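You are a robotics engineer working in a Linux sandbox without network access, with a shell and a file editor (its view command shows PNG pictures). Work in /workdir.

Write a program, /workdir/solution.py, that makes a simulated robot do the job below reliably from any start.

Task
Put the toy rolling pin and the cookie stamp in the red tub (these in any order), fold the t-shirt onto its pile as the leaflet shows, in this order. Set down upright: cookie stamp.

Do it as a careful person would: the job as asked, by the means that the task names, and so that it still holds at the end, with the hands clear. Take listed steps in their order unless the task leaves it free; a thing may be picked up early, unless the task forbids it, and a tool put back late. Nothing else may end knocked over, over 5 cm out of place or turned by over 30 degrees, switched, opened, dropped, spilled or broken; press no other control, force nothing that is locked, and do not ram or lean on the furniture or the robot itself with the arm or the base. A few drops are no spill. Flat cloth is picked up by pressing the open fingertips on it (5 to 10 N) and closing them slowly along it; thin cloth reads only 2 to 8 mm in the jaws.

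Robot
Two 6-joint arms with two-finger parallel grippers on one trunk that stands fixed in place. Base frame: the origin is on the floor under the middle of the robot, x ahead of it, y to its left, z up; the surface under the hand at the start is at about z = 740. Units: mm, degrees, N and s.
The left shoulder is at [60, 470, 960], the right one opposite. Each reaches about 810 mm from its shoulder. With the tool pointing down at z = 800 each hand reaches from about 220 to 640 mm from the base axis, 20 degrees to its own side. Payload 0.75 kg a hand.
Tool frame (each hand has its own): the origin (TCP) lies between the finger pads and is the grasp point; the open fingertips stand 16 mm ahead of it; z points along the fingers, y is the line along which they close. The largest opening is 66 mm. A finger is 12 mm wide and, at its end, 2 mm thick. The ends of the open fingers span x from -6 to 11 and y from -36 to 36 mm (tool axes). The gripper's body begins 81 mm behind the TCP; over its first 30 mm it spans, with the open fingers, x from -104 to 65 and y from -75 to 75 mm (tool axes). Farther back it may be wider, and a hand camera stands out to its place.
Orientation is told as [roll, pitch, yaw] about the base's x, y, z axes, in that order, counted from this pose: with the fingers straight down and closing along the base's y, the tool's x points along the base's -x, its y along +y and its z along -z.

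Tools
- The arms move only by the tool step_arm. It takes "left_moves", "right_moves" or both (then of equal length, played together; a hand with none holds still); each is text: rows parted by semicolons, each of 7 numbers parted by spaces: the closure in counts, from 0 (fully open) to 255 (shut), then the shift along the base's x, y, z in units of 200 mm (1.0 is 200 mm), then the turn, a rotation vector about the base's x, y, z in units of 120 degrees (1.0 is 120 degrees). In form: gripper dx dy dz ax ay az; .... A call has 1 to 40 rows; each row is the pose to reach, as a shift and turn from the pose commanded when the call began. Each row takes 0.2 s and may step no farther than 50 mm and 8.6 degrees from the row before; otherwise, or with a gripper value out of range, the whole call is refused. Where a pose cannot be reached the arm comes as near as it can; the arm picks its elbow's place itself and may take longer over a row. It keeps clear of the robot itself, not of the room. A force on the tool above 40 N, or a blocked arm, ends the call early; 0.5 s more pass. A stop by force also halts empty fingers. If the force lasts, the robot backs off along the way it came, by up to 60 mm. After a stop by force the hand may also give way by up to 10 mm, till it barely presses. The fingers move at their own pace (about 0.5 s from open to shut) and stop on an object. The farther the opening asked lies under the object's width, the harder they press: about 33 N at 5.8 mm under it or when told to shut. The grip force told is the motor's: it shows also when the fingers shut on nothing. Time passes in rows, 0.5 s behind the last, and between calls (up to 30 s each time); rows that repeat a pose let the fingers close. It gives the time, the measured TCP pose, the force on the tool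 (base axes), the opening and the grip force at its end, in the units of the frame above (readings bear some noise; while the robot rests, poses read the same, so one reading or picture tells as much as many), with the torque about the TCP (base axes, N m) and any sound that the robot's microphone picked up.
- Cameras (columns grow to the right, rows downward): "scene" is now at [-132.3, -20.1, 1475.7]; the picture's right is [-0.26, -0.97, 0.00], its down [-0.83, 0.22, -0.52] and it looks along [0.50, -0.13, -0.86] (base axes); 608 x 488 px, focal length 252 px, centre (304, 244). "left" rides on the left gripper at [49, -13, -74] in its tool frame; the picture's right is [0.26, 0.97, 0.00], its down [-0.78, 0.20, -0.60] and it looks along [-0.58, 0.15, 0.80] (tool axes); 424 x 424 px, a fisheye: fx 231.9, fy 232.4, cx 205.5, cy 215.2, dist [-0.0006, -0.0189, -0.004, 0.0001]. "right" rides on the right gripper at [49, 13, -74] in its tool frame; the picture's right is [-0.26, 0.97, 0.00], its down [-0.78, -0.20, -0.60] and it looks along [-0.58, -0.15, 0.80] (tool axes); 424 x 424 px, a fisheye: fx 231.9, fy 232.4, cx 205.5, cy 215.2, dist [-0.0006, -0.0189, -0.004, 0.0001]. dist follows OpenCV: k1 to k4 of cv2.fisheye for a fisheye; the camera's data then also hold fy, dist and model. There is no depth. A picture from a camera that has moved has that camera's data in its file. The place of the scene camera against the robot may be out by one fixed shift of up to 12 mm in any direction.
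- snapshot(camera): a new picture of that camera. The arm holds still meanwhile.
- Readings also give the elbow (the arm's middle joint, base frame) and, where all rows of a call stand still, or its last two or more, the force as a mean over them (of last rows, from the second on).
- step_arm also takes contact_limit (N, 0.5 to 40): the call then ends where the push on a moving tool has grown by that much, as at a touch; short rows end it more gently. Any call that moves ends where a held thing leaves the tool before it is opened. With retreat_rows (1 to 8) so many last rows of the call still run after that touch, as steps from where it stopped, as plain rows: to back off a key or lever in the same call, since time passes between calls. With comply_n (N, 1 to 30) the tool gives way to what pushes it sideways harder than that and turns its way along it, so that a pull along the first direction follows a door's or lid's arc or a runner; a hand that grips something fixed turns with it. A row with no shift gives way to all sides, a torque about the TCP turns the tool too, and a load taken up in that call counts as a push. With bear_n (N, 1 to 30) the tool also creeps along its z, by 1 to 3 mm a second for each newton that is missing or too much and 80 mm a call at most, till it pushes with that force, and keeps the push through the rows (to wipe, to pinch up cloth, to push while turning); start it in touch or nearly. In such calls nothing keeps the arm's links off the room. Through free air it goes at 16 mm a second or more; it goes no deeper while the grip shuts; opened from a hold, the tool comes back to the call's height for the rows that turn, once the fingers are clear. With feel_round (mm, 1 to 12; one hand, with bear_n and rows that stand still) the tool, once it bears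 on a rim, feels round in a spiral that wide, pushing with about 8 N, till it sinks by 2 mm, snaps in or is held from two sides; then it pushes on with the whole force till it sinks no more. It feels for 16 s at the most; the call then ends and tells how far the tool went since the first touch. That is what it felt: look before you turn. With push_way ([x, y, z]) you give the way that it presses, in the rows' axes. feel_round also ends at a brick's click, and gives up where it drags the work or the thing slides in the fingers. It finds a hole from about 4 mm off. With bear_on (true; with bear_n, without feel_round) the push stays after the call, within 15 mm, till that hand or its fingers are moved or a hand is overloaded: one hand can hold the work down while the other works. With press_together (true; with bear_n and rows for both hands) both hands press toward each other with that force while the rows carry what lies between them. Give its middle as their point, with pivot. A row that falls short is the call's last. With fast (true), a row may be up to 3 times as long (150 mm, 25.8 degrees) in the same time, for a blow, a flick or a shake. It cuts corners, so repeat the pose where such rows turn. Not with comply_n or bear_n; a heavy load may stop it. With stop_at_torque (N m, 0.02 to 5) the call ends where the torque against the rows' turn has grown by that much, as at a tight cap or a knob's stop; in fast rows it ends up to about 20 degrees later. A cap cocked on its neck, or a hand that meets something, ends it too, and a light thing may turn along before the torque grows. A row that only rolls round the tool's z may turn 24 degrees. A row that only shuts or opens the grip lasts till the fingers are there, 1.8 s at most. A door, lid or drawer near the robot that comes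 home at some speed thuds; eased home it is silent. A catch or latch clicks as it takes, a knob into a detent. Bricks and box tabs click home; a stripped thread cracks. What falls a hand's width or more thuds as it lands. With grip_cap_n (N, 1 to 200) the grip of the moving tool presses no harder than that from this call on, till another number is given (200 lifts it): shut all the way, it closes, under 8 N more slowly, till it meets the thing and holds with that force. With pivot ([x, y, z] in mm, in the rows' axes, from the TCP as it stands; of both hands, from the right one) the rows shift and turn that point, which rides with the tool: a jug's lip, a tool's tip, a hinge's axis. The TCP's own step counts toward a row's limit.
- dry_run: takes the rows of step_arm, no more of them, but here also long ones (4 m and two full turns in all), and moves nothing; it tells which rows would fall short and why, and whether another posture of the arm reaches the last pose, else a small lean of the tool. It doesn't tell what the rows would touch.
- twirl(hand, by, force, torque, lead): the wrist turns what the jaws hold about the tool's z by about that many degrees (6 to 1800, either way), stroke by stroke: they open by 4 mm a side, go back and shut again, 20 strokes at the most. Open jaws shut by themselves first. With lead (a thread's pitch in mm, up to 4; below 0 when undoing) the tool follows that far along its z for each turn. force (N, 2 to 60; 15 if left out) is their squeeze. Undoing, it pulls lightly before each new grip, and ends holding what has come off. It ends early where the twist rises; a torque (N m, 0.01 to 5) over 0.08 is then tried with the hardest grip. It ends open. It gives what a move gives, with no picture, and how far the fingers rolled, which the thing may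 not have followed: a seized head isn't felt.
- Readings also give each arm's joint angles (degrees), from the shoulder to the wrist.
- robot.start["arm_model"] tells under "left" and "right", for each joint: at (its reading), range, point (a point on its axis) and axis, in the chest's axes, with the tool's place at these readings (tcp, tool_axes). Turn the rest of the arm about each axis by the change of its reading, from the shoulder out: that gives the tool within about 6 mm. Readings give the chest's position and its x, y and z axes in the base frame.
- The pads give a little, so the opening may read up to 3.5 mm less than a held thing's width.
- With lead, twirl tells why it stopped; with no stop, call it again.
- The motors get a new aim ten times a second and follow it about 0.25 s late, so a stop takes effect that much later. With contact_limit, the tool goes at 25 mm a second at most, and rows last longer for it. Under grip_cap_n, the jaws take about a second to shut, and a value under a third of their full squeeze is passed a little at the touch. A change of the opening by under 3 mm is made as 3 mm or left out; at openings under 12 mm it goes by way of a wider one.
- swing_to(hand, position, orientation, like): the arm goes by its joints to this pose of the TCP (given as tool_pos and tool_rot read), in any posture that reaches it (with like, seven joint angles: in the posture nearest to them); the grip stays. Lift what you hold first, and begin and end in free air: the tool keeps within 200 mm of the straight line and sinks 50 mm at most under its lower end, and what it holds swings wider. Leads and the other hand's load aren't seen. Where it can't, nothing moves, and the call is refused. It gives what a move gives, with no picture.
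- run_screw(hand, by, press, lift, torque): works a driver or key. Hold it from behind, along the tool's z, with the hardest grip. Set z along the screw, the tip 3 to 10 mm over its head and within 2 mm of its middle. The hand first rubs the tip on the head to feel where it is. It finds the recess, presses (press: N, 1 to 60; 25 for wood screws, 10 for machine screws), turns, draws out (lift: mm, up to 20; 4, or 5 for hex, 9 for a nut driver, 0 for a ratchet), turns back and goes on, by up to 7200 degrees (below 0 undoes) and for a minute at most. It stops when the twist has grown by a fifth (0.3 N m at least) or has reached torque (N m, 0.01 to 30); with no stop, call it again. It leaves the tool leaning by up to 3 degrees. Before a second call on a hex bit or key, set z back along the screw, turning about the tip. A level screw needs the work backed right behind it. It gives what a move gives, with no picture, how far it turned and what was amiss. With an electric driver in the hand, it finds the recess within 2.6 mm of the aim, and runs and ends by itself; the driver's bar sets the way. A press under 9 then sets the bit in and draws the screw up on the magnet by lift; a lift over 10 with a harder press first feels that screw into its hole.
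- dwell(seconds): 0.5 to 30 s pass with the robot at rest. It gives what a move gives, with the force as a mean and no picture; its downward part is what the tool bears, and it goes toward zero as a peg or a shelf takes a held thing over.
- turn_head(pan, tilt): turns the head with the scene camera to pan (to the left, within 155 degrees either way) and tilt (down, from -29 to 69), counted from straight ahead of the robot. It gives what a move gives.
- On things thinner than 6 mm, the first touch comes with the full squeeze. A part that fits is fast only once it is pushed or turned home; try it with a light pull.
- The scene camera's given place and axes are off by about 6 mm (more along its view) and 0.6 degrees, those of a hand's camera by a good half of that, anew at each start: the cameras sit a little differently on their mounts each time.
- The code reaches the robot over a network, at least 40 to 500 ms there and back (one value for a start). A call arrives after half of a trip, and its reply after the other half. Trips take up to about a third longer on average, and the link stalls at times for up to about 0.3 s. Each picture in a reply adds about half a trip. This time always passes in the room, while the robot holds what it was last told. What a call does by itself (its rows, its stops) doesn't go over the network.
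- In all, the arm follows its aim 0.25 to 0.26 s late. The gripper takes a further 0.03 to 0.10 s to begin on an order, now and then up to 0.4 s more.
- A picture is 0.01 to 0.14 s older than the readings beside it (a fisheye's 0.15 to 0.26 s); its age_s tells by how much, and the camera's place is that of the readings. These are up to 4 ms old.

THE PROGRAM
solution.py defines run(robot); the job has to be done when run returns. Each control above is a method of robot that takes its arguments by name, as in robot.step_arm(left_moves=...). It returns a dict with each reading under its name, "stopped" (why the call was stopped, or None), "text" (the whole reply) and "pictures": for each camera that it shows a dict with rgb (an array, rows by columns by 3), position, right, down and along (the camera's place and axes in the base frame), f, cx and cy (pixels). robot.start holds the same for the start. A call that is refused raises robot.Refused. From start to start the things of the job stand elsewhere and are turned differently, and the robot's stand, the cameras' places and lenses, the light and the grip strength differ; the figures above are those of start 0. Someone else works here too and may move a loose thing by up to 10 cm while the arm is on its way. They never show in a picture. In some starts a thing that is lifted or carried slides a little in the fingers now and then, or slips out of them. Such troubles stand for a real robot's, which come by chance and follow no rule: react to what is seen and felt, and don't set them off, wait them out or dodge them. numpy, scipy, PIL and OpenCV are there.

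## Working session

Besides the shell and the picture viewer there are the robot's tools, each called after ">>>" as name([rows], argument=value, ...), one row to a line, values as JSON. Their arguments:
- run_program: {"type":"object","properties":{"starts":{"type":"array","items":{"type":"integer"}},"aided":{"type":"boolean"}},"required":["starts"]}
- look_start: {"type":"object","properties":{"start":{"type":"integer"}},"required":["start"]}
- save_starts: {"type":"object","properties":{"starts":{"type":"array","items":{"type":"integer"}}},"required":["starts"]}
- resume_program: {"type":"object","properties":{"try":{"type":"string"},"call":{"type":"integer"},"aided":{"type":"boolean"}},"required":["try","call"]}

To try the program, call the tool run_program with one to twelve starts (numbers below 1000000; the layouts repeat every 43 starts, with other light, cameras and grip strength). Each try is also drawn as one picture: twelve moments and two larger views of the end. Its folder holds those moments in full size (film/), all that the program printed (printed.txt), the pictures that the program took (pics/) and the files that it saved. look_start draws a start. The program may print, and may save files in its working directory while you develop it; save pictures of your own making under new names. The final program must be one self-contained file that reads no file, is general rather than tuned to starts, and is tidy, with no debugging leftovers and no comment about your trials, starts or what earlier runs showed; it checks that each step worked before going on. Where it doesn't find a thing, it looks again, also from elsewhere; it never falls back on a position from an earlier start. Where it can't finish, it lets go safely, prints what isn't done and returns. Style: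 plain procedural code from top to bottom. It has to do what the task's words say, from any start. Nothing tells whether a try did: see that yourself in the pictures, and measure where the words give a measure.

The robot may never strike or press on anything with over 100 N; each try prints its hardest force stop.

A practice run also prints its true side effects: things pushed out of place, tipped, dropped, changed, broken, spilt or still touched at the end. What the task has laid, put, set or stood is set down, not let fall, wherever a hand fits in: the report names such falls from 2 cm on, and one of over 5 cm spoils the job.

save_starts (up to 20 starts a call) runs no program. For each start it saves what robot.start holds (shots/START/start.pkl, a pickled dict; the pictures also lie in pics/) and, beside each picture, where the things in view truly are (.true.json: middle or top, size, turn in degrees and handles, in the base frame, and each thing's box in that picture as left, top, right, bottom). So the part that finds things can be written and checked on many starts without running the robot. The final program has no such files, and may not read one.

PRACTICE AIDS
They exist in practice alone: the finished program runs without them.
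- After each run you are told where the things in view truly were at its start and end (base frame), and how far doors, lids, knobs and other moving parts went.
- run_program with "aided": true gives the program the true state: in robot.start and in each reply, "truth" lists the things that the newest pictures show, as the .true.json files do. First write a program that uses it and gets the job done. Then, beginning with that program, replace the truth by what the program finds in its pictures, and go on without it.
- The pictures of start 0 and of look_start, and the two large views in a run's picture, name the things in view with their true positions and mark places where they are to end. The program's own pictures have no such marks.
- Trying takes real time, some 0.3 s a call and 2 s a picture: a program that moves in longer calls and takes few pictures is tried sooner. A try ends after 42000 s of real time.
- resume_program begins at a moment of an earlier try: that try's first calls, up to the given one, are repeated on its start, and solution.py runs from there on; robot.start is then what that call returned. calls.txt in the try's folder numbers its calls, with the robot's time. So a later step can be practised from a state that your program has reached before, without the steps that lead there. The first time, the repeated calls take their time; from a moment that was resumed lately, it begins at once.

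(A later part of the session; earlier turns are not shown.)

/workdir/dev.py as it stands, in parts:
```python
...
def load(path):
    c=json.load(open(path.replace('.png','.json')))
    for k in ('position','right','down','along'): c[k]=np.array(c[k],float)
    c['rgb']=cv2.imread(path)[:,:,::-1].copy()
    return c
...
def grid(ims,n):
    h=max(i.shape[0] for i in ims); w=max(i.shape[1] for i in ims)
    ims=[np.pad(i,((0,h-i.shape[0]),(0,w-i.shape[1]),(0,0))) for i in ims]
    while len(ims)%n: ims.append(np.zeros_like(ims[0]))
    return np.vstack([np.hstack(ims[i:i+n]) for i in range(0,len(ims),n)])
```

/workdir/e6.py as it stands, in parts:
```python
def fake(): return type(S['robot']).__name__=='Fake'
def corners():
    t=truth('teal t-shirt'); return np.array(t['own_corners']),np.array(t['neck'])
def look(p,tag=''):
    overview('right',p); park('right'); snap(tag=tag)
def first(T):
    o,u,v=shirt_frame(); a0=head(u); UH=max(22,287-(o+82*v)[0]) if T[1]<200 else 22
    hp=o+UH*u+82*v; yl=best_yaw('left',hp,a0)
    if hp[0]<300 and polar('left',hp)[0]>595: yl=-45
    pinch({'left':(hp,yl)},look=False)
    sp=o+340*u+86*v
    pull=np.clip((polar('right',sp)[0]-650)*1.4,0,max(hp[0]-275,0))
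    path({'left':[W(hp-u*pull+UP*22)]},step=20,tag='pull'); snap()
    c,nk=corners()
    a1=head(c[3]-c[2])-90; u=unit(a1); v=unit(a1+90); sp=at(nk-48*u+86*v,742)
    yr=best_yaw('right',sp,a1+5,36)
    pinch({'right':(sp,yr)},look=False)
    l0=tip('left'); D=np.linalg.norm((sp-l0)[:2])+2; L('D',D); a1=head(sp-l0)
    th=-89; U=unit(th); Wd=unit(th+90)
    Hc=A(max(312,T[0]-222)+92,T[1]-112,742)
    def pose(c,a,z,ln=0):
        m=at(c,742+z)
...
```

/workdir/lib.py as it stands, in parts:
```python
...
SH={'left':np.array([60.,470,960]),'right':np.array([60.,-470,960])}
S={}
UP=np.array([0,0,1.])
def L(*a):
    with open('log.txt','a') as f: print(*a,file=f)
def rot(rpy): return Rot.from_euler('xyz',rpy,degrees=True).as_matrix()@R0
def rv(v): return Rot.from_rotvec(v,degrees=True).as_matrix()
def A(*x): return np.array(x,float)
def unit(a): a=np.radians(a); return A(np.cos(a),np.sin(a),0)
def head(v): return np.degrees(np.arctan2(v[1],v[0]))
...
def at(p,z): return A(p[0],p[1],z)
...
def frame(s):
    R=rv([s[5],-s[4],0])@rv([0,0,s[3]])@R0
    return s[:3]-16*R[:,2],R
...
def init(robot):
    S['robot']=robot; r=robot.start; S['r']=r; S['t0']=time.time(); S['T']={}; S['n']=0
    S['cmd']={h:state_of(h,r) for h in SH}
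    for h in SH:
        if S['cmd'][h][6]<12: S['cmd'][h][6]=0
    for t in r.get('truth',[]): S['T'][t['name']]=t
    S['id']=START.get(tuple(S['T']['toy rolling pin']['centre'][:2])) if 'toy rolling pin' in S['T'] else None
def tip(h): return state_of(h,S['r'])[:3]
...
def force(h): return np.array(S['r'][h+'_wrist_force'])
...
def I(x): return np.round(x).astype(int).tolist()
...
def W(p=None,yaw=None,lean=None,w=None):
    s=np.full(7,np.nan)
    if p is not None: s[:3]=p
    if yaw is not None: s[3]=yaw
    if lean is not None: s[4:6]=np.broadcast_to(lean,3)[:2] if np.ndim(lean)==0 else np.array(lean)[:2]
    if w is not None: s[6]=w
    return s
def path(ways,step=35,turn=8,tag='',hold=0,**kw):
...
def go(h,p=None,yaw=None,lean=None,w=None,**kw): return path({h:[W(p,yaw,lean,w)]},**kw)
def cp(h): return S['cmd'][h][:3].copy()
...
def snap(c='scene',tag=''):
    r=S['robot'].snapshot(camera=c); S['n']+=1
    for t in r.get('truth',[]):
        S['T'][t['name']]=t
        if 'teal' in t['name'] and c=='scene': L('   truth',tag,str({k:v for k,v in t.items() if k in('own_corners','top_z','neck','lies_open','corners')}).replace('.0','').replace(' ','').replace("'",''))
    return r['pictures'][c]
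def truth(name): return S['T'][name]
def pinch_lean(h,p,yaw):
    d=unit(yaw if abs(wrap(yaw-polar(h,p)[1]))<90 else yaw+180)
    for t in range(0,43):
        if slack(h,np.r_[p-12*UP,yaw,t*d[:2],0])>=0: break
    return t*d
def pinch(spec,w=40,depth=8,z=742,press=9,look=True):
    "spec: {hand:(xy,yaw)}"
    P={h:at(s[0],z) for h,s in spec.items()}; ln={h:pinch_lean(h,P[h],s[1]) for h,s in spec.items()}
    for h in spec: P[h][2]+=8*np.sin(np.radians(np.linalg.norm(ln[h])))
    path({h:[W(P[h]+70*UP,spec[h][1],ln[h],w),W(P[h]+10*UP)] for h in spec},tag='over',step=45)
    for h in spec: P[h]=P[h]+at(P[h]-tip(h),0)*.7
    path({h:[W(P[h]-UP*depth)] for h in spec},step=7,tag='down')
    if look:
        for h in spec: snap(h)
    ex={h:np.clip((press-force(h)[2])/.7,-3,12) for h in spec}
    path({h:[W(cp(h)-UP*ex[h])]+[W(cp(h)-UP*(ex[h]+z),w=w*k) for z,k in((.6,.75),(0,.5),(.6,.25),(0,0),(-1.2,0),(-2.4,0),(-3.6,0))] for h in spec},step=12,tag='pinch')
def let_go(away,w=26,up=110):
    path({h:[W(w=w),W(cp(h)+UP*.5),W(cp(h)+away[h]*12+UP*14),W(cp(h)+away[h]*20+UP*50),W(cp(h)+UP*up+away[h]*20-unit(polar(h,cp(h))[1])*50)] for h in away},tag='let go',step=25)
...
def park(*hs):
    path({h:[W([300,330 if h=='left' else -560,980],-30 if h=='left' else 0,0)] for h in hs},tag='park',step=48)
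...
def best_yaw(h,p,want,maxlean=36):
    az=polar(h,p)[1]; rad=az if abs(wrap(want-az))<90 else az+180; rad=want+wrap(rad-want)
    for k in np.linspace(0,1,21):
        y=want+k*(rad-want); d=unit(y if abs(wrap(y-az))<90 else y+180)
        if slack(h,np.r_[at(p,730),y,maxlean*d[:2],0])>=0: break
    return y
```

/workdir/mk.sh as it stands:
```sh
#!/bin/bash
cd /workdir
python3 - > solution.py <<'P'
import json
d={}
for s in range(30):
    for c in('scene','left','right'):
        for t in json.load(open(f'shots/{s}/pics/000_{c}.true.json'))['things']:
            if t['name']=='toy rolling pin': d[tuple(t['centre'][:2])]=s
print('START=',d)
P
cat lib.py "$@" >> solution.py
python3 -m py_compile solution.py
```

```bash
cd /workdir && mkdir -p q && python3 - <<'P'
s=open('lib.py').read()
old=s[s.index('def pinch(spec'):s.index('def let_go')]
new='''def pinch(spec,w=40,z=742,press=8,look=False,lean=None):
    "spec: {hand:(xy,yaw)}"
    P={h:at(s[0],z) for h,s in spec.items()}; ln={h:pinch_lean(h,P[h],s[1]) for h,s in spec.items()}
    if lean: ln.update(lean)
    ww=w if isinstance(w,dict) else {h:w for h in spec}
    for h in spec: P[h][2]+=8*np.sin(np.radians(np.linalg.norm(ln[h])))
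    path({h:[W(P[h]+70*UP,spec[h][1],ln[h],ww[h]),W(P[h]+10*UP)] for h in spec},tag='over',step=45)
    path({h:[W(cp(h)+(P[h]-tip(h))*A(.8,.8,1)-6*UP)] for h in spec},step=7,tag='down')
    if look:
        for h in spec: snap(h)
    ex={h:np.clip((press-force(h)[2])/.7,-3,12) for h in spec}
    path({h:[W(cp(h)-UP*ex[h])]+[W(cp(h)-UP*(ex[h]+z),w=ww[h]*k) for z,k in((1.2,.75),(0,.5),(1.2,.25),(0,0),(-1.2,0),(-2.4,0),(-3.6,0))] for h in spec},step=12,tag='pinch')
'''
s=s.replace(old,new)
s+='''
def corners():
    t=truth('teal t-shirt'); return np.array(t['own_corners']),np.array(t['neck'])
def topview(p,tag='',h='right',z=975,yaw=-10):
    go(h,at(p+A(25,0,0),z),yaw,0,66,step=48,tag='view'); r=snap(h); L('   VIEW',tag,S['n'],I(p))
    t=S['T'].get('teal t-shirt',{}); L('   truth',tag,str({k:v for k,v in t.items() if k in('centre','own_corners','top_z','neck','lies_open','corners')}).replace('.0','').replace(' ','').replace("'",''))
    cv2.imwrite(f'view_{tag}.png',rectify(r,p)); return r
def project(c,P):
    d=np.asarray(P,float)-c['position']; x,y,z=d@c['right'],d@c['down'],d@c['along']
    if c.get('model')=='fisheye':
        r=np.hypot(x,y)+1e-9; t=np.arctan2(r,z); k=c['dist']; td=np.where(t>1.4,9,t*(1+k[0]*t**2+k[1]*t**4+k[2]*t**6+k[3]*t**8))
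        return np.stack([c['cx']+c['f']*td*x/r,c['cy']+c['fy']*td*y/r],-1)
    z=np.maximum(z,1); return np.stack([c['cx']+c['f']*x/z,c['cy']+c['f']*y/z],-1)
def rectify(c,p,hx=170,hy=250):
    X,Y=np.meshgrid(p[0]+np.arange(hx,-hx,-1.),p[1]+np.arange(hy,-hy,-1.),indexing='ij')
    uv=project(c,np.stack([X,Y,np.full_like(X,p[2]+6)],-1)).astype(np.float32)
    im=cv2.remap(np.ascontiguousarray(c['rgb']),uv[...,0],uv[...,1],cv2.INTER_CUBIC)[:,:,::-1].copy()
    im[hx%50::50,::4]=255; im[::4,hy%50::50]=255
    return im
'''
open('lib.py','w').write(s)
P
cat > job.py <<'P'
import os
def run(robot):
    init(robot); L(os.getcwd())
    for f in sorted(os.listdir('/workdir/q')):
        try: os.rename('/workdir/q/'+f,'/workdir/q_'+f); code=open('/workdir/q_'+f).read(); os.remove('/workdir/q_'+f); break
        except OSError: pass
    else: code=open('/workdir/default_job.txt').read()
    L('JOB',code); exec(open('/workdir/st.py').read()+'\n'+code,globals())
P
cat > st.py <<'P'
def second(ur=268,vr=188,fr=88,ul=22,vl=128,fl=72,lean=25,w=36,wo=26,zend=10,away=12):
    c,nk=corners(); hr=c[1]; tp=c[2]; ang=head(tp-hr)-14.6; U=unit(ang); Wd=unit(ang+90); L('axis',ang)
    a={'right':at(tp+(ur-307)*U+(vr-230)*Wd,742),'left':at(hr+ul*U+(vl-150)*Wd,742)}
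    yaw={'left':best_yaw('left',a['left'],ang,25),'right':best_yaw('right',a['right'],ang+180,25)}
    pinch({h:(a[h],yaw[h]) for h in a},w=w)
    d={'right':vr-fr-8,'left':vl-fl-6}
    path({h:[W(at(a[h]-Wd*d[h]*t,746+d[h]*zz+(zend if t>1.8 else 0)),yaw[h],max(t-.5,0)/1.5*lean*Wd) for t,zz in((.12,.25),(.5,.75),(1,.95),(1.5,.7),(2.0,0.))] for h in a},step=20,tag='fold2'); snap('right'); snap('left')
    path({h:[W(w=wo),W(cp(h)+UP*.5),W(cp(h)-Wd*away+UP*10),W(cp(h)-Wd*(away+10)+UP*45),W(cp(h)+UP*110-Wd*away,lean=0)] for h in a},tag='let go',step=25)
    park('left'); topview(hr+195*U-150*Wd,'second')
P
cat > views.py <<'P'
"python3 views.py cols glob..."
import sys
from dev import *
fs=[f for g in sys.argv[2:] for f in sorted(glob.glob('runs/'+g))]; ims=[]
for f in fs:
    im=cv2.imread(f)
    if '/pics/' in f and 'scene' not in f: im=im[::-1,::-1].copy()
    cv2.putText(im,f[5:].replace('start','').replace('view_','').replace('.png','').replace('pics/',''),(2,14),0,.5,(0,255,255),1); ims.append(im)
cv2.imwrite('v/a.png',grid(ims,int(sys.argv[1])))
P
./mk.sh job.py
echo "second()" > q/a1; echo "second(ur=295,vr=165,lean=10)" > q/a2; echo "second(ur=262,vr=190,lean=42,w=32,vl=131)" > q/a3
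grep -n "snapshot" runs/010_start16/calls.txt | head -8; grep "^#4[0-2]\|^#3[5-9]" runs/010_start16/log.txt | cut -c1-80;  grep "^#3[0-5]" runs/010_start0/log.txt | cut -c1-80; sed -n 30,35p runs/010_start0/calls.txt
```

```text
2:2 2.6 s snapshot
26:26 44.0 s snapshot
31:31 57.5 s snapshot
40:40 86.5 s snapshot
42:42 89.1 s snapshot
45:45 94.9 s snapshot
46:46 95.2 s snapshot
49:49 102.5 s snapshot
#35  86.4 [738] view r cmd [321,-220,930,44,0,0] err [-4,-2,4] F [-5,-4,-1] w 63
#37  88.9 [741] park r cmd [300,-560,980,0,0,0] err [-3,3,4] F [-5,1,-3] w 63.9 
#39  93.5 [748] over r cmd [572,-244,752,123,0,0] err [-3,-3,5] F [-2,-2,2] w 34
#39  93.5 [748] over l cmd [474,32,753,-85,0,-4] err [-4,5,1] F [-8,9,3] w 35.2 
#40  94.8 [769] down r cmd [574,-242,734,123,0,0] err [-3,-3,8] F [-12,-5,9] w 3
#40  94.8 [769] down l cmd [476,29,735,-85,1,-5] err [-1,2,10] F [-8,10,10] w 35
#30  70.0 [706] view r cmd [315,-256,930,40,0,0] err [-3,-5,3] F [-5,-5,-2] w 65
#32  72.2 [709] park r cmd [300,-560,980,0,0,0] err [-3,5,2] F [-5,2,-3] w 65.9 
#34  77.0 [720] over r cmd [566,-300,752,116,0,0] err [-2,-1,1] F [-3,-1,3] w 34
#34  77.0 [720] over l cmd [503,-22,755,-76,6,-24] err [-1,2,1] F [1,-2,2] w 34.
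#35  78.2 [738] down r cmd [567,-299,734,116,0,0] err [-3,-2,8] F [-10,-3,9] w 3
#35  78.2 [738] down l cmd [504,-24,737,-76,6,-24] err [0,2,10] F [-10,10,9] w 3
30 70.0 s step_arm
31 70.1 s snapshot
32 72.2 s step_arm
33 72.3 s snapshot
34 77.0 s step_arm
35 78.2 s step_arm
```

>>> resume_program(try="010_start0", call=33, aided=true)

```text
start 0: the program ran to its end; ended at 92 s after 10 calls; force stops 0; side effects: none; picture: runs/011_start0/film.png
truly, at the start (base frame, mm): toy rolling pin middle [337.0, 117.0, 756.0], turned -70.0 degrees; kid tub top [505.0, 110.0, 744.0], turned -90.0 degrees; cookie stamp middle [446.0, -34.0, 771.0], turned -109.0 degrees; teal t-shirt middle [505.0, -239.0, 742.0], its own corners (two of the hem, then the upper outer ends) [[287.0, -107.0, 742.0], [314.0, -407.0, 743.0], [626.0, -460.0, 743.0], [586.0, -1.0, 743.0]], the middle of its top edge [684.0, -224.0, 742.0], 100% lying open; red tub middle [505.0, 110.0, 762.0], turned -90.0 degrees; hexagon cake middle [345.0, 510.0, 758.0], turned -90.0 degrees
truly, at the end (base frame, mm): toy rolling pin middle [520.0, 100.0, 760.0], turned 10.0 degrees; kid tub top [502.0, 113.0, 744.0], turned -90.0 degrees; cookie stamp middle [436.0, 131.0, 775.0], turned -99.0 degrees; teal t-shirt middle [379.0, -183.0, 750.0], its own corners (two of the hem, then the upper outer ends) [[337.0, 21.0, 757.0], [415.0, 3.0, 747.0], [390.0, -298.0, 768.0], [419.0, -246.0, 762.0]], the middle of its top edge [392.0, -361.0, 742.0], 43% lying open; hexagon cake middle [345.0, 510.0, 758.0], turned -90.0 degrees; hexagon cake middle [345.0, 600.0, 758.0], turned -90.0 degrees; birthday candle middle [474.0, 570.0, 775.0], turned -90.0 degrees; red tub middle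 [502.0, 113.0, 762.0], turned -90.0 degrees; birthday candle middle [474.0, 620.0, 775.0], turned -90.0 degrees; low wooden block middle [450.0, 620.0, 753.0], turned -90.0 degrees; folded yellow t-shirt middle [425.0, -575.0, 770.0], turned -74.0 degrees; folded pink t-shirt middle [429.0, -565.0, 750.0], turned -77.0 degrees
```

>>> resume_program(try="010_start0", call=33, aided=true)

```text
start 0: the program ran to its end; ended at 91 s after 10 calls; force stops 0; side effects: none; picture: runs/012_start0/film.png
truly, at the start (base frame, mm): toy rolling pin middle [337.0, 117.0, 756.0], turned -70.0 degrees; kid tub top [505.0, 110.0, 744.0], turned -90.0 degrees; cookie stamp middle [446.0, -34.0, 771.0], turned -109.0 degrees; teal t-shirt middle [505.0, -239.0, 742.0], its own corners (two of the hem, then the upper outer ends) [[287.0, -107.0, 742.0], [314.0, -407.0, 743.0], [626.0, -460.0, 743.0], [586.0, -1.0, 743.0]], the middle of its top edge [684.0, -224.0, 742.0], 100% lying open; red tub middle [505.0, 110.0, 762.0], turned -90.0 degrees; hexagon cake middle [345.0, 510.0, 758.0], turned -90.0 degrees
truly, at the end (base frame, mm): toy rolling pin middle [520.0, 100.0, 760.0], turned 10.0 degrees; kid tub top [502.0, 113.0, 744.0], turned -90.0 degrees; cookie stamp middle [436.0, 131.0, 775.0], turned -99.0 degrees; teal t-shirt middle [378.0, -184.0, 750.0], its own corners (two of the hem, then the upper outer ends) [[318.0, 20.0, 756.0], [410.0, -4.0, 748.0], [445.0, -298.0, 773.0], [423.0, -247.0, 758.0]], the middle of its top edge [391.0, -361.0, 742.0], 44% lying open; hexagon cake middle [345.0, 510.0, 758.0], turned -90.0 degrees; hexagon cake middle [345.0, 600.0, 758.0], turned -90.0 degrees; birthday candle middle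 [474.0, 570.0, 775.0], turned -90.0 degrees; red tub middle [502.0, 113.0, 762.0], turned -90.0 degrees; birthday candle middle [474.0, 620.0, 775.0], turned -90.0 degrees; low wooden block middle [450.0, 620.0, 753.0], turned -90.0 degrees; folded yellow t-shirt middle [425.0, -575.0, 770.0], turned -74.0 degrees; folded pink t-shirt middle [429.0, -565.0, 750.0], turned -77.0 degrees
```

>>> resume_program(try="010_start0", call=33, aided=true)

```text
start 0: the program ran to its end; ended at 93 s after 10 calls; force stops 0; side effects: none; picture: runs/013_start0/film.png
truly, at the start (base frame, mm): toy rolling pin middle [337.0, 117.0, 756.0], turned -70.0 degrees; kid tub top [505.0, 110.0, 744.0], turned -90.0 degrees; cookie stamp middle [446.0, -34.0, 771.0], turned -109.0 degrees; teal t-shirt middle [505.0, -239.0, 742.0], its own corners (two of the hem, then the upper outer ends) [[287.0, -107.0, 742.0], [314.0, -407.0, 743.0], [626.0, -460.0, 743.0], [586.0, -1.0, 743.0]], the middle of its top edge [684.0, -224.0, 742.0], 100% lying open; red tub middle [505.0, 110.0, 762.0], turned -90.0 degrees; hexagon cake middle [345.0, 510.0, 758.0], turned -90.0 degrees
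truly, at the end (base frame, mm): toy rolling pin middle [520.0, 100.0, 760.0], turned 10.0 degrees; kid tub top [502.0, 113.0, 744.0], turned -90.0 degrees; cookie stamp middle [436.0, 131.0, 775.0], turned -99.0 degrees; teal t-shirt middle [375.0, -188.0, 748.0], its own corners (two of the hem, then the upper outer ends) [[323.0, 17.0, 756.0], [393.0, -2.0, 776.0], [400.0, -293.0, 769.0], [437.0, -250.0, 759.0]], the middle of its top edge [389.0, -365.0, 742.0], 47% lying open; hexagon cake middle [345.0, 510.0, 758.0], turned -90.0 degrees; hexagon cake middle [345.0, 600.0, 758.0], turned -90.0 degrees; birthday candle middle [474.0, 570.0, 775.0], turned -90.0 degrees; red tub middle [502.0, 113.0, 762.0], turned -90.0 degrees; birthday candle middle [474.0, 620.0, 775.0], turned -90.0 degrees; low wooden block middle [450.0, 620.0, 753.0], turned -90.0 degrees; folded yellow t-shirt middle [425.0, -575.0, 770.0], turned -74.0 degrees; folded pink t-shirt middle [429.0, -565.0, 750.0], turned -77.0 degrees
```

```bash
cd /workdir; ls runs | tail -4; for d in $(ls -d runs/01[1-3]*); do cut -c1-200 $d/log.txt; done; python3 views.py 3 '01[1-3]*/view_second.png'
```

```text
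010_start9
011_start0
012_start0
013_start0
/workdir/runs/011_start0
JOB second()

axis -91.77121712854458
#1  75.6 [3] over r cmd [554,-266,752,88,0,0] err [3,-5,3] F [-1,0,2] w 35.8 g 0 q [22,50,0,66,0,64,-66] 
#1  75.6 [3] over l cmd [503,-24,755,-76,6,-24] err [-5,4,0] F [-5,6,2] w 34.6 g 0 q [44,63,0,45,18,52,-42] 
#2  76.9 [14] down r cmd [552,-261,733,88,0,0] err [6,-6,9] F [1,-1,9] w 35.8 g 0 q [22,52,0,66,0,62,-66] 
#2  76.9 [14] down l cmd [507,-28,740,-76,7,-25] err [-1,2,8] F [-1,1,5] w 34.6 g 0 q [44,65,0,43,19,50,-42] 
#3  79.1 [41] pinch r cmd [552,-261,737,88,0,0] err [6,-4,4] F [1,0,8] w 3.2 g 13 q [22,52,0,67,0,61,-66] 
#3  79.1 [41] pinch l cmd [507,-28,739,-76,7,-25] err [0,2,8] F [-8,8,7] w 3.2 g 32 q [43,65,0,44,19,50,-42] 
#4  82.8 [88] fold2 r cmd [370,-260,756,88,25,-1] err [5,-3,5] F [2,2,2] w 2.9 g 13 q [43,21,0,131,-61,20,12] 
#4  82.8 [88] fold2 l cmd [403,-21,756,-76,25,-1] err [2,7,-6] F [7,-9,3] w 3.2 g 33 q [62,55,0,63,-27,53,0] 
#7  85.8 [115] let go r cmd [358,-260,866,88,0,0] err [-2,-4,0] F [-6,-4,-1] w 25.9 g 0 q [35,10,0,113,0,57,-53] 
#7  85.8 [115] let go l cmd [391,-21,866,-76,2,-3] err [-4,4,0] F [-9,11,-2] w 26.2 g 0 q [56,52,0,42,0,82,-20] 
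#8  88.1 [116] park l cmd [300,330,980,-30,0,0] err [1,-2,2] F [5,-2,0] w 26.2 g 0 q [30,-14,0,117,0,77,0] 
#9  91.3 [118] view r cmd [395,-193,975,-10,0,0] err [1,-6,-1] F [-7,-6,-3] w 65.9 g 0 q [39,15,0,83,0,82,48] 
   VIEW second 10 [370, -193, 742]
   truth second {centre:[379,-183,750],corners:[[296,14,751],[343,-375,752],[467,-350,743],[419,2,757]],top_z:779,own_corners:[[337,21,757],[415,3,747],[390,-298,768],[419,-246,762]],lies_open:0.43,ne
/workdir/runs/012_start0
JOB second(ur=295,vr=165,lean=10)

axis -91.77121712854458
#1  75.6 [3] over r cmd [530,-292,752,88,0,0] err [3,-6,4] F [0,0,2] w 35.8 g 0 q [20,44,0,78,1,58,-68] 
#1  75.6 [3] over l cmd [503,-24,755,-76,6,-24] err [-5,5,-1] F [-9,9,2] w 34.6 g 0 q [44,63,0,45,18,52,-41] 
#2  76.8 [15] down r cmd [528,-287,732,88,0,0] err [6,-6,9] F [-2,-2,11] w 36.2 g 0 q [20,46,0,78,1,55,-68] 
#2  76.8 [15] down l cmd [507,-29,741,-76,7,-25] err [-1,2,7] F [-1,1,4] w 34.6 g 0 q [44,65,0,43,18,50,-42] 
#3  79.1 [37] pinch r cmd [528,-287,739,88,0,0] err [5,-4,3] F [8,2,9] w 1.9 g 26 q [20,46,0,79,0,55,-68] 
#3  79.1 [37] pinch l cmd [507,-29,739,-76,7,-25] err [0,3,8] F [-9,8,6] w 3.2 g 32 q [43,65,0,44,19,49,-42] 
#4  82.2 [69] fold2 r cmd [392,-288,756,88,10,0] err [-1,-6,-5] F [6,4,-3] w 1.9 g 26 q [31,24,0,121,-10,29,-49] 
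#4  82.2 [69] fold2 l cmd [403,-21,756,-76,10,0] err [1,7,-6] F [9,-11,4] w 3.2 g 33 q [57,60,0,49,-9,66,-16] 
#7  85.4 [99] let go r cmd [380,-287,866,88,0,0] err [-5,-6,-12] F [-1,-1,-5] w 25.9 g 0 q [29,12,0,112,0,57,-59] 
#7  85.4 [99] let go l cmd [391,-21,866,-76,2,-3] err [-6,7,-24] F [-2,1,-4] w 26.2 g 0 q [56,54,0,42,0,82,-20] 
#8  87.6 [101] park l cmd [300,330,980,-30,0,0] err [1,-2,2] F [5,-3,0] w 26.2 g 0 q [30,-14,0,117,0,77,0] 
#9  90.8 [103] view r cmd [395,-193,975,-10,0,0] err [1,-6,-2] F [-7,-6,-3] w 65.9 g 0 q [39,15,0,83,0,82,49] 
   VIEW second 10 [370, -193, 742]
   truth second {centre:[378,-184,750],corners:[[277,8,752],[341,-375,751],[466,-352,744],[418,-4,755]],top_z:780,own_corners:[[318,20,756],[410,-4,748],[445,-298,773],[423,-247,758]],lies_open:0.44,n
/workdir/runs/013_start0
JOB second(ur=262,vr=190,lean=42,w=32,vl=131)

axis -91.77121712854458
#1  75.6 [3] over r cmd [556,-260,752,88,0,0] err [3,-5,3] F [-1,0,2] w 32.0 g 0 q [22,51,0,64,0,65,-66] 
#1  75.6 [3] over l cmd [506,-24,755,-74,7,-24] err [-3,5,1] F [-3,4,2] w 31.4 g 0 q [44,63,0,45,16,52,-38] 
#2  76.9 [12] down r cmd [554,-256,733,88,0,0] err [5,-5,8] F [2,0,7] w 32.0 g 0 q [22,52,0,65,0,62,-66] 
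#2  76.9 [12] down l cmd [508,-28,738,-74,7,-25] err [0,1,9] F [1,0,5] w 31.4 g 0 q [44,65,0,43,18,49,-39] 
#3  79.1 [39] pinch r cmd [554,-256,736,88,0,0] err [7,-4,5] F [3,1,9] w 3.2 g 11 q [23,52,0,65,0,62,-66] 
#3  79.1 [39] pinch l cmd [508,-28,738,-74,7,-25] err [1,2,10] F [-8,8,7] w 3.2 g 3 q [44,65,0,44,18,48,-40] 
#4  82.8 [79] fold2 r cmd [368,-254,756,88,42,-1] err [4,-1,5] F [2,3,2] w 3.2 g 10 q [52,25,0,137,-106,34,64] 
#4  82.8 [79] fold2 l cmd [400,-21,756,-74,42,-1] err [3,8,-7] F [5,-8,2] w 1.9 g 33 q [67,54,0,73,-54,48,29] 
#7  87.0 [123] let go r cmd [357,-254,866,88,0,0] err [-1,-5,0] F [-6,-5,-1] w 26.2 g 0 q [36,10,0,113,0,57,-53] 
#7  87.0 [123] let go l cmd [388,-21,866,-74,2,-2] err [-3,4,1] F [-9,11,-2] w 25.9 g 0 q [56,52,0,41,0,84,-18] 
#8  89.3 [125] park l cmd [300,330,980,-30,0,0] err [1,-2,3] F [5,-3,0] w 25.9 g 0 q [30,-14,0,117,0,77,0] 
#9  92.5 [127] view r cmd [395,-193,975,-10,0,0] err [1,-7,-1] F [-7,-6,-3] w 65.9 g 0 q [39,15,0,83,0,82,49] 
   VIEW second 10 [370, -193, 742]
   truth second {centre:[375,-188,748],corners:[[282,7,752],[341,-380,752],[454,-364,744],[406,12,750]],top_z:777,own_corners:[[323,17,756],[393,-2,776],[400,-293,769],[437,-250,759]],lies_open:0.47,n
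```

View /workdir/v/a.png

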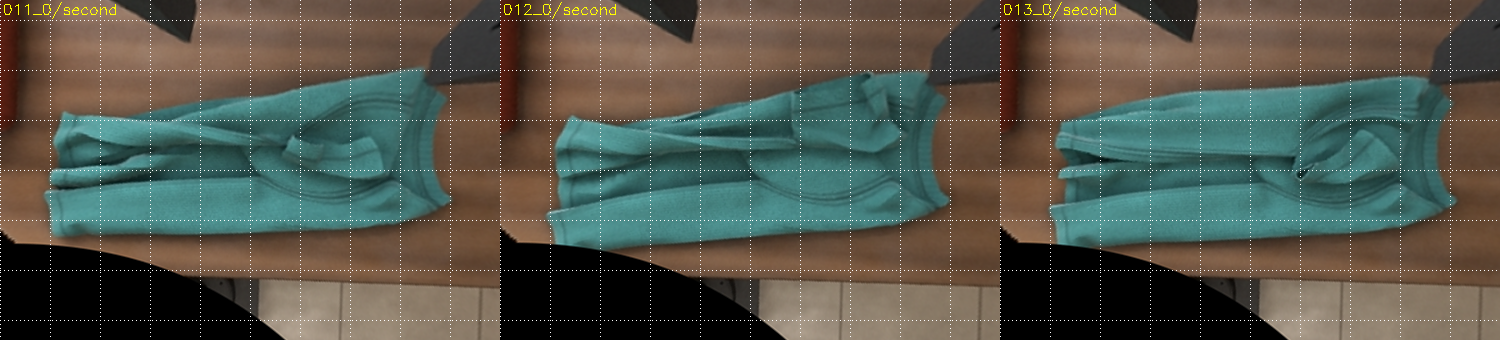

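```bash
cd /workdir && cat > default_job.txt <<'P'
import pickle
rng=np.random.default_rng(S['id']); D=[]
for it in range(70):
    ways={}
    for h,sg in(('left',1),('right',-1)):
        if it%5==0 or True:
            if it%5==0:
                r=rng.uniform(380,700); az=rng.uniform(-30,5)*sg if h=='left' else rng.uniform(15,40)
                if h=='right': r=rng.uniform(330,min(700,380/np.sin(np.radians(az))))
                else: r=min(r,620)
                S['c'+h]=(at(SH[h]+r*unit(az),rng.uniform(880,950)),az+rng.uniform(-50,50),rng.uniform(-12,12,2)+10*unit(az)[:2])
            p,y,ln=S['c'+h]; ways[h]=[W(p+rng.uniform(-30,30,3),y+rng.uniform(-10,10),ln+rng.uniform(-5,5,2))]
    ok=path(ways,step=30)
    D.append((ok,{h:(S['cmd'][h].copy(),S['r'][h+'_tool_pos'],S['r'][h+'_tool_rot'],S['r'][h+'_joint angles'],S['r'][h+'_wrist_force']) for h in SH}))
    if not ok: break
pickle.dump((D,S['robot'].start['arm_model']),open('cal.pkl','wb'))
P
python3 -c "
import pickle;s=pickle.load(open('shots/0/start.pkl','rb'));print(s['arm_model'])"
```

```text
{'left': {'at': [51.96, 17.49, 0.0, 80.4, -0.03, 82.85, 51.85], 'range': [[-175.0, 175.0], [-104.0, 70.0], [0.0, 0.0], [2.0, 178.0], [-175.0, 175.0], [-105.0, 126.0], [-175.0, 175.0]], 'point': [[60.0, 470.0, -48.1], [60.0, 470.0, 0.0], [60.0, 470.0, 0.0], [150.5, 354.3, 268.2], [272.6, 198.2, 240.8], [333.6, 120.2, 227.1], [332.9, 121.3, 122.4]], 'axis': [[0.0, 0.0, -1.0], [0.7876, 0.6162, 0.0], [0.0, 0.0, 0.0], [0.7876, 0.6162, 0.0], [-0.6103, 0.7802, 0.1372], [0.7877, 0.6161, 0.0005], [0.0074, -0.0104, 0.9999]], 'slides': [False, False, False, False, False, False, False], 'tcp': [332.2, 122.3, 27.4], 'tool_axes': [[-1.0, 0.0012, 0.0067], [0.0012, 0.9999, 0.0104], [-0.0067, 0.0104, -0.9999]]}, 'right': {'at': [41.13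, 9.62, 0.0, 83.25, 0.04, 87.66, 40.87], 'range': [[-175.0, 175.0], [-104.0, 70.0], [0.0, 0.0], [2.0, 178.0], [-175.0, 175.0], [-105.0, 126.0], [-175.0, 175.0]], 'point': [[60.0, -470.0, -48.0], [60.0, -470.0, 0.0], [60.0, -470.0, 0.0], [142.0, -398.4, 285.8], [292.5, -267.0, 275.8], [367.7, -201.3, 270.8], [366.9, -201.9, 166.1]], 'axis': [[0.0, 0.0, 1.0], [-0.6577, 0.7533, 0.0], [0.0, 0.0, 0.0], [-0.6577, 0.7533, 0.0], [0.7523, 0.6569, -0.0501], [-0.6577, 0.7533, 0.0007], [-0.0075, -0.0056, -1.0]], 'slides': [False, False, False, False, False, False, False], 'tcp': [366.3, -202.4, 71.1], 'tool_axes': [[-1.0, -0.0036, 0.0067], [-0.0036, 1.0, -0.0055], [-0.0067, -0.0056, -1.0]]}}
```

>>> run_program(starts=[0,3,9,16], aided=true)

```text
start 0: the program ran to its end; ended at 98 s after 70 calls; force stops 0; side effects: none; picture: runs/014_start0/film.png
truly, at the start (base frame, mm): toy rolling pin middle [337.0, 117.0, 756.0], turned -70.0 degrees; kid tub top [505.0, 110.0, 744.0], turned -90.0 degrees; cookie stamp middle [446.0, -34.0, 771.0], turned -109.0 degrees; teal t-shirt middle [505.0, -239.0, 742.0], its own corners (two of the hem, then the upper outer ends) [[287.0, -107.0, 742.0], [314.0, -407.0, 743.0], [626.0, -460.0, 743.0], [586.0, -1.0, 743.0]], the middle of its top edge [684.0, -224.0, 742.0], 100% lying open; red tub middle [505.0, 110.0, 762.0], turned -90.0 degrees; hexagon cake middle [345.0, 510.0, 758.0], turned -90.0 degrees
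truly, at the end (base frame, mm): toy rolling pin middle [337.0, 117.0, 756.0], turned -70.0 degrees; kid tub top [505.0, 110.0, 744.0], turned -90.0 degrees; cookie stamp middle [446.0, -34.0, 771.0], turned -109.0 degrees; teal t-shirt middle [505.0, -239.0, 742.0], its own corners (two of the hem, then the upper outer ends) [[287.0, -107.0, 742.0], [314.0, -407.0, 743.0], [626.0, -460.0, 743.0], [586.0, -1.0, 743.0]], the middle of its top edge [684.0, -224.0, 742.0], 100% lying open; hexagon cake middle [345.0, 510.0, 758.0], turned -90.0 degrees; birthday candle middle [474.0, 570.0, 775.0], turned -90.0 degrees; birthday candle middle [474.0, 620.0, 775.0], turned -90.0 degrees; hexagon cake middle [345.0, 600.0, 758.0], turned -90.0 degrees; low wooden block middle [450.0, 620.0, 753.0], turned -90.0 degrees; red tub middle [505.0, 110.0, 762.0], turned -90.0 degrees; folded yellow t-shirt middle [425.0, -575.0, 770.0], turned -74.0 degrees; folded pink t-shirt middle [429.0, -565.0, 750.0], turned -77.0 degrees

start 3: the program ran to its end; ended at 103 s after 70 calls; force stops 0; side effects: none; picture: runs/014_start3/film.png
truly, at the start (base frame, mm): toy rolling pin middle [371.0, 156.0, 756.0], turned 79.0 degrees; kid tub top [555.0, 160.0, 744.0], turned -90.0 degrees; cookie stamp middle [440.0, -7.0, 771.0], turned -114.0 degrees; teal t-shirt middle [555.0, -190.0, 742.0], its own corners (two of the hem, then the upper outer ends) [[337.0, -57.0, 742.0], [364.0, -357.0, 743.0], [676.0, -410.0, 743.0], [636.0, 49.0, 743.0]], the middle of its top edge [734.0, -174.0, 742.0], 100% lying open; red tub middle [555.0, 160.0, 762.0], turned -90.0 degrees
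truly, at the end (base frame, mm): toy rolling pin middle [371.0, 156.0, 756.0], turned 79.0 degrees; kid tub top [555.0, 160.0, 744.0], turned -90.0 degrees; cookie stamp middle [440.0, -7.0, 771.0], turned -114.0 degrees; teal t-shirt middle [555.0, -190.0, 742.0], its own corners (two of the hem, then the upper outer ends) [[337.0, -57.0, 742.0], [364.0, -357.0, 743.0], [676.0, -410.0, 743.0], [636.0, 49.0, 743.0]], the middle of its top edge [734.0, -174.0, 742.0], 100% lying open; hexagon cake middle [395.0, 560.0, 758.0], turned -90.0 degrees; red tub middle [555.0, 160.0, 762.0], turned -90.0 degrees; hexagon cake middle [395.0, 650.0, 758.0], turned -90.0 degrees; folded yellow t-shirt middle [469.0, -518.0, 770.0], turned -108.0 degrees; low wooden block middle [500.0, 670.0, 753.0], turned -90.0 degrees; folded pink t-shirt middle [472.0, -515.0, 750.0], turned -111.0 degrees

start 9: the program ran to its end; ended at 94 s after 70 calls; force stops 0; side effects: none; picture: runs/014_start9/film.png
truly, at the start (base frame, mm): toy rolling pin middle [283.0, 204.0, 756.0], turned -87.0 degrees; kid tub top [455.0, 260.0, 744.0], turned -90.0 degrees; cookie stamp middle [396.0, 107.0, 771.0], turned -99.0 degrees; teal t-shirt middle [455.0, -90.0, 742.0], its own corners (two of the hem, then the upper outer ends) [[237.0, 43.0, 742.0], [264.0, -257.0, 743.0], [576.0, -310.0, 743.0], [536.0, 149.0, 743.0]], the middle of its top edge [634.0, -74.0, 742.0], 100% lying open; red tub middle [455.0, 260.0, 762.0], turned -90.0 degrees
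truly, at the end (base frame, mm): toy rolling pin middle [283.0, 204.0, 756.0], turned -87.0 degrees; kid tub top [455.0, 260.0, 744.0], turned -90.0 degrees; cookie stamp middle [396.0, 107.0, 771.0], turned -99.0 degrees; teal t-shirt middle [455.0, -90.0, 742.0], its own corners (two of the hem, then the upper outer ends) [[237.0, 43.0, 742.0], [264.0, -257.0, 743.0], [576.0, -310.0, 743.0], [536.0, 149.0, 743.0]], the middle of its top edge [634.0, -74.0, 742.0], 100% lying open; red tub middle [455.0, 260.0, 762.0], turned -90.0 degrees; hexagon cake middle [295.0, 660.0, 758.0], turned -90.0 degrees; birthday candle middle [424.0, 720.0, 775.0], turned -90.0 degrees; t-shirt leaflet middle [629.0, -558.0, 873.0], turned -89.0 degrees; birthday candle middle [424.0, 770.0, 775.0], turned -90.0 degrees; folded yellow t-shirt middle [363.0, -420.0, 770.0], turned -97.0 degrees; folded pink t-shirt middle [368.0, -416.0, 750.0], turned -99.0 degrees; low wooden block middle [400.0, 770.0, 753.0], turned -90.0 degrees; hexagon cake middle [295.0, 750.0, 758.0], turned -90.0 degrees

start 16: the program ran to its end; ended at 102 s after 70 calls; force stops 0; side effects: none; picture: runs/014_start16/film.png
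truly, at the start (base frame, mm): toy rolling pin middle [282.0, 118.0, 756.0], turned -81.0 degrees; kid tub top [455.0, 160.0, 744.0], turned -90.0 degrees; cookie stamp middle [383.0, 33.0, 771.0], turned -99.0 degrees; teal t-shirt middle [455.0, -190.0, 742.0], its own corners (two of the hem, then the upper outer ends) [[237.0, -57.0, 742.0], [264.0, -357.0, 743.0], [576.0, -410.0, 743.0], [536.0, 49.0, 743.0]], the middle of its top edge [634.0, -174.0, 742.0], 100% lying open; red tub middle [455.0, 160.0, 762.0], turned -90.0 degrees
truly, at the end (base frame, mm): toy rolling pin middle [282.0, 118.0, 756.0], turned -81.0 degrees; kid tub top [455.0, 160.0, 744.0], turned -90.0 degrees; cookie stamp middle [383.0, 33.0, 771.0], turned -99.0 degrees; teal t-shirt middle [455.0, -190.0, 742.0], its own corners (two of the hem, then the upper outer ends) [[237.0, -57.0, 742.0], [264.0, -357.0, 743.0], [576.0, -410.0, 743.0], [536.0, 49.0, 743.0]], the middle of its top edge [634.0, -174.0, 742.0], 100% lying open; folded yellow t-shirt middle [383.0, -550.0, 770.0], turned -118.0 degrees; folded pink t-shirt middle [385.0, -547.0, 750.0], turned -120.0 degrees; birthday candle middle [424.0, 620.0, 775.0], turned -90.0 degrees; red tub middle [455.0, 160.0, 762.0], turned -90.0 degrees; birthday candle middle [424.0, 670.0, 775.0], turned -90.0 degrees; low wooden block middle [400.0, 670.0, 753.0], turned -90.0 degrees; hexagon cake middle [295.0, 560.0, 758.0], turned -90.0 degrees; t-shirt leaflet middle [647.0, -669.0, 873.0], turned -84.0 degrees; hexagon cake middle [295.0, 650.0, 758.0], turned -90.0 degrees; chocolate brownie middle [405.0, -765.0, 751.0], turned -95.0 degrees
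```

```bash
cd /workdir && cat > cal.py <<'P'
import pickle,numpy as np
from lib import *
import matplotlib
P
python3 -c "import matplotlib" 2>&1; cat > cal.py <<'P'
import pickle,numpy as np
from lib import *
np.set_printoptions(precision=2,suppress=True,linewidth=170)
def ik(h,p,R):
    w=p-200*R[:,2]-SH[h]; az=head(w); r=np.hypot(w[0],w[1]); d=min(np.hypot(r,w[2]),605.9)
    e1=np.arctan2(w[2],r)+np.arccos((306**2+d*d-300**2)/(612*d)); f=w-306*(np.cos(e1)*unit(az)+np.sin(e1)*UP); f/=np.linalg.norm(f)
    n=unit(az+90); m=np.cross(f,R[:,2]); q6=np.degrees(np.arctan2(np.linalg.norm(m),f@R[:,2])); m/=np.linalg.norm(m)
    q5=np.degrees(np.arctan2(np.cross(n,m)@f,n@m)); q7=np.degrees(np.arctan2(np.cross(m,R[:,1])@R[:,2],m@R[:,1]))
    e2=np.arcsin(f[2])
    return np.array([az,np.degrees(e1),np.degrees(e1-e2),q5,q6,q7]),r
for s in(0,3,9,16):
    D,_=pickle.load(open(f'runs/014_start{s}/cal.pkl','rb'))
    for h in SH:
        qc=np.array([ik(h,*frame(d[h][0]))[0] for ok,d in D]); qm=np.array([ik(h,np.array(d[h][1]),rot(d[h][2]))[0] for ok,d in D]); r=np.array([ik(h,*frame(d[h][0]))[1] for ok,d in D])
        e=(qm-qc)[1:]; dq=np.diff(qc,axis=0); out=[]
        for j in range(6):
            k=np.abs(dq[:,j])>2.5
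            X=np.c_[np.ones(k.sum()),np.sign(dq[k,j])]; c=np.linalg.lstsq(X,e[k,j],rcond=None)[0]
            out.append('%5.2f %5.2f (%.2f)'%(c[0],c[1],np.std(e[k,j]-X@c)))
        print(s,h[0],' | '.join(out))
        if s==0:
            for j in(1,2):
              for sg in(1,-1):
                k=dq[:,j]*sg>2.5; o=np.argsort(r[1:][k]); print('   j',j,sg,' '.join('%d:%.1f'%x for x in zip(r[1:][k][o],e[k,j][o])))
P
python3 cal.py
```

```text
Traceback (most recent call last):
  File "<string>", line 1, in <module>
    import matplotlib
ModuleNotFoundError: No module named 'matplotlib'
0 l  0.24 -0.18 (0.24) | -0.57 -1.11 (0.70) |  0.03 -0.34 (0.84) | -1.05 -0.26 (0.63) |  0.63 -0.12 (0.90) |  0.79 -0.21 (0.58)
   j 1 1 358:-0.7 359:-0.8 367:-0.8 376:-1.6 379:-1.1 381:-1.0 383:-1.6 386:-1.2 386:-1.1 395:-1.1 403:-0.9 437:-2.2 452:-2.3 519:-2.7 524:-1.8 529:-2.4 536:-2.9 538:-2.1 540:-1.8 542:-2.2 557:-2.6 562:-1.9
   j 1 -1 356:1.6 387:1.4 403:1.3 406:0.6 408:1.3 418:1.3 422:1.4 481:0.2 483:0.2 492:0.2 534:0.7 553:-0.1 556:0.6 559:1.1 561:-0.4 562:1.0 569:-0.9 571:0.3 576:-0.1 580:-0.7
   j 2 1 356:-0.1 358:0.1 359:-0.4 367:-0.3 375:0.1 376:-1.2 379:-0.7 386:-0.3 394:0.3 395:-0.1 403:-0.0 437:-1.4 452:-1.1 519:-1.7 524:0.4 529:-0.4 535:0.1 536:-1.5 538:-0.6 540:0.3 542:-0.1 557:-0.8 561:0.8 573:0.9
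   j 2 -1 370:0.6 387:1.0 396:-0.1 401:0.9 403:1.1 406:0.0 408:0.9 418:1.2 481:0.0 483:-0.1 534:1.3 540:0.8 553:-0.8 556:0.9 559:1.9 561:-0.6 562:1.9 564:-1.8 571:0.5 576:-0.2 580:-1.6
0 r -0.35 -0.15 (0.21) | -0.52 -1.18 (0.45) |  0.31 -0.62 (0.73) |  0.77 -0.26 (0.51) |  0.15 -0.34 (0.72) | -0.67 -0.32 (0.48)
   j 1 1 301:-1.1 321:-1.4 331:-1.6 364:-1.0 373:-1.6 399:-1.4 404:-1.3 432:-1.4 433:-1.5 445:-1.7 447:-1.4 452:-1.7 456:-1.5 456:-1.4 468:-1.5 478:-2.2 478:-2.0 479:-1.5 483:-1.8 489:-2.4 500:-3.2 502:-2.2 548:-2.3 553:-1.9 569:-1.9 572:-1.4
   j 1 -1 365:0.6 393:1.0 421:1.0 433:1.0 442:1.3 450:1.1 483:0.3 499:1.2 500:0.8 504:0.4 509:-0.6 517:0.9 519:1.0 530:-0.1 558:0.0 561:0.5 563:1.0 570:0.4 572:0.3 574:0.8 576:0.6 577:0.6 577:0.9 580:1.2 580:0.5 581:0.6
   j 2 1 301:-0.8 331:-1.0 364:0.2 373:-0.6 399:0.0 404:0.2 432:-0.1 433:-0.0 445:-0.2 447:0.3 452:-0.2 456:0.2 456:0.3 478:-0.5 478:-0.6 483:-0.6 489:-0.8 500:-2.5 502:-0.7 548:-0.0 553:0.8
   j 2 -1 311:0.2 321:-0.2 365:0.4 393:1.2 421:1.4 433:1.3 450:1.4 483:0.4 499:2.1 500:1.4 517:1.6 519:1.9 530:-0.5 558:0.0 560:0.6 561:1.0 563:2.1 570:-0.5 570:0.6 576:1.8 580:0.6 581:1.6
3 l  0.49 -0.15 (0.16) | -0.38 -1.26 (0.68) |  0.29 -0.59 (1.02) | -1.15 -0.27 (0.40) |  0.48 -0.46 (0.88) |  0.96 -0.26 (0.58)
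3 r -0.26 -0.16 (0.20) | -0.21 -1.13 (0.50) |  0.92 -0.60 (0.77) |  0.84 -0.25 (0.51) | -0.37 -0.36 (0.91) | -0.66 -0.20 (0.53)
9 l  0.26 -0.13 (0.22) | -0.38 -1.13 (0.54) |  0.20 -0.50 (0.67) | -0.78 -0.23 (0.64) |  0.06 -0.22 (0.73) |  0.47 -0.20 (0.51)
9 r -0.70 -0.18 (0.26) | -0.29 -1.08 (0.79) |  0.08 -0.49 (0.82) |  1.48 -0.27 (0.38) |  1.25 -0.26 (0.99) | -1.33 -0.33 (0.59)
16 l  0.19 -0.15 (0.24) | -0.47 -1.13 (0.57) |  0.74 -0.45 (0.97) | -0.56 -0.22 (0.58) | -0.00 -0.29 (0.98) |  0.38 -0.21 (0.48)
16 r -0.42 -0.19 (0.25) | -0.63 -1.20 (0.58) |  0.14 -0.60 (0.79) |  0.93 -0.25 (0.46) |  0.47 -0.25 (0.82) | -0.65 -0.31 (0.43)
```

```bash
cd /workdir && cat > cal2.py <<'P'
import pickle,numpy as np
from lib import *
from scipy.optimize import least_squares
np.set_printoptions(precision=2,suppress=True,linewidth=170)
exec(open('cal.py').read().split('for s in(0')[0])
for s in(0,3,9,16):
    D,_=pickle.load(open(f'runs/014_start{s}/cal.pkl','rb'))
    for h in SH:
        fr=[frame(d[h][0]) for ok,d in D]; qm=np.array([ik(h,np.array(d[h][1]),rot(d[h][2]))[0] for ok,d in D])
        pm=np.array([d[h][1] for ok,d in D])
        def model(x):
            dR=rv(x[3:6]); q=[ik(h,p+x[:3],R@dR) for p,R in fr]; r=np.array([a[1] for a in q])/500; q=np.array([a[0] for a in q])
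            b=np.tile(x[6:12],(len(q),1)); b[:,1]+=x[12]*(r-1); g=np.zeros_like(q); g[:,1]=x[13]+x[14]*(r-1); g[:,2]=x[15]
            out=[qm[0]]
            for i in range(1,len(q)): out.append(np.clip(qm[i-1],q[i]+g[i]-abs(b[i]),q[i]+g[i]+abs(b[i])))
            return (np.array(out)-qm)[1:]
        x0=np.r_[np.zeros(6),.2,1.1,.5,.3,.3,.3,0,0,0,0]
        x=least_squares(lambda x:model(x).ravel(),x0,loss='soft_l1',f_scale=.3).x
        print(s,h[0],x,'res',model(x).std(0))
P
python3 cal2.py
```

```text
0 l [ 0.1  -0.32  8.6   1.01 -0.71  0.06  0.16  1.32  0.54  0.2   0.23  0.2   0.59 -1.52 -1.7   0.29] res [0.11 0.31 0.48 0.16 0.37 0.23]
0 r [ 0.01 -0.42  7.42 -0.72 -0.82 -0.06  0.18  1.34  0.6   0.23  0.29  0.3   0.89 -1.45 -1.53  0.36] res [0.1  0.21 0.48 0.2  0.35 0.23]
3 l [-1.09  0.61  7.94  1.   -0.65  0.02  0.16  1.23  0.47  0.21  0.34 -0.23  0.57 -1.42 -1.18  0.33] res [0.12 0.26 0.47 0.19 0.27 0.22]
3 r [-0.58 -0.19  6.99 -0.93 -0.72  0.01  0.18  1.24  0.55  0.23  0.33  0.29  0.9  -1.43 -1.02  0.42] res [0.12 0.24 0.51 0.2  0.32 0.24]
9 l [-0.67  0.31  8.93  0.56 -0.96 -0.01  0.14  1.16  0.52  0.19  0.22  0.25  0.22 -1.63 -2.05  0.18] res [0.14 0.45 0.6  0.18 0.39 0.22]
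9 r [-1.37 -1.91  9.33 -1.2  -0.59 -0.04  0.21  1.32  0.7   0.22  0.42  0.23  0.71 -1.47 -1.72  0.34] res [0.15 0.24 0.33 0.18 0.31 0.23]
16 l [ 0.02  0.12  8.57  0.78 -0.92  0.02  0.15  1.19 -0.49  0.28  0.28  0.3   0.65 -1.48 -1.32  0.41] res [0.07 0.19 0.33 0.19 0.32 0.18]
16 r [ 0.18 -0.05  8.1  -0.83 -0.73  0.01  0.17  1.32  0.58  0.23  0.22  0.34  0.84 -1.52 -1.57  0.41] res [0.1  0.18 0.37 0.18 0.32 0.2 ]
```

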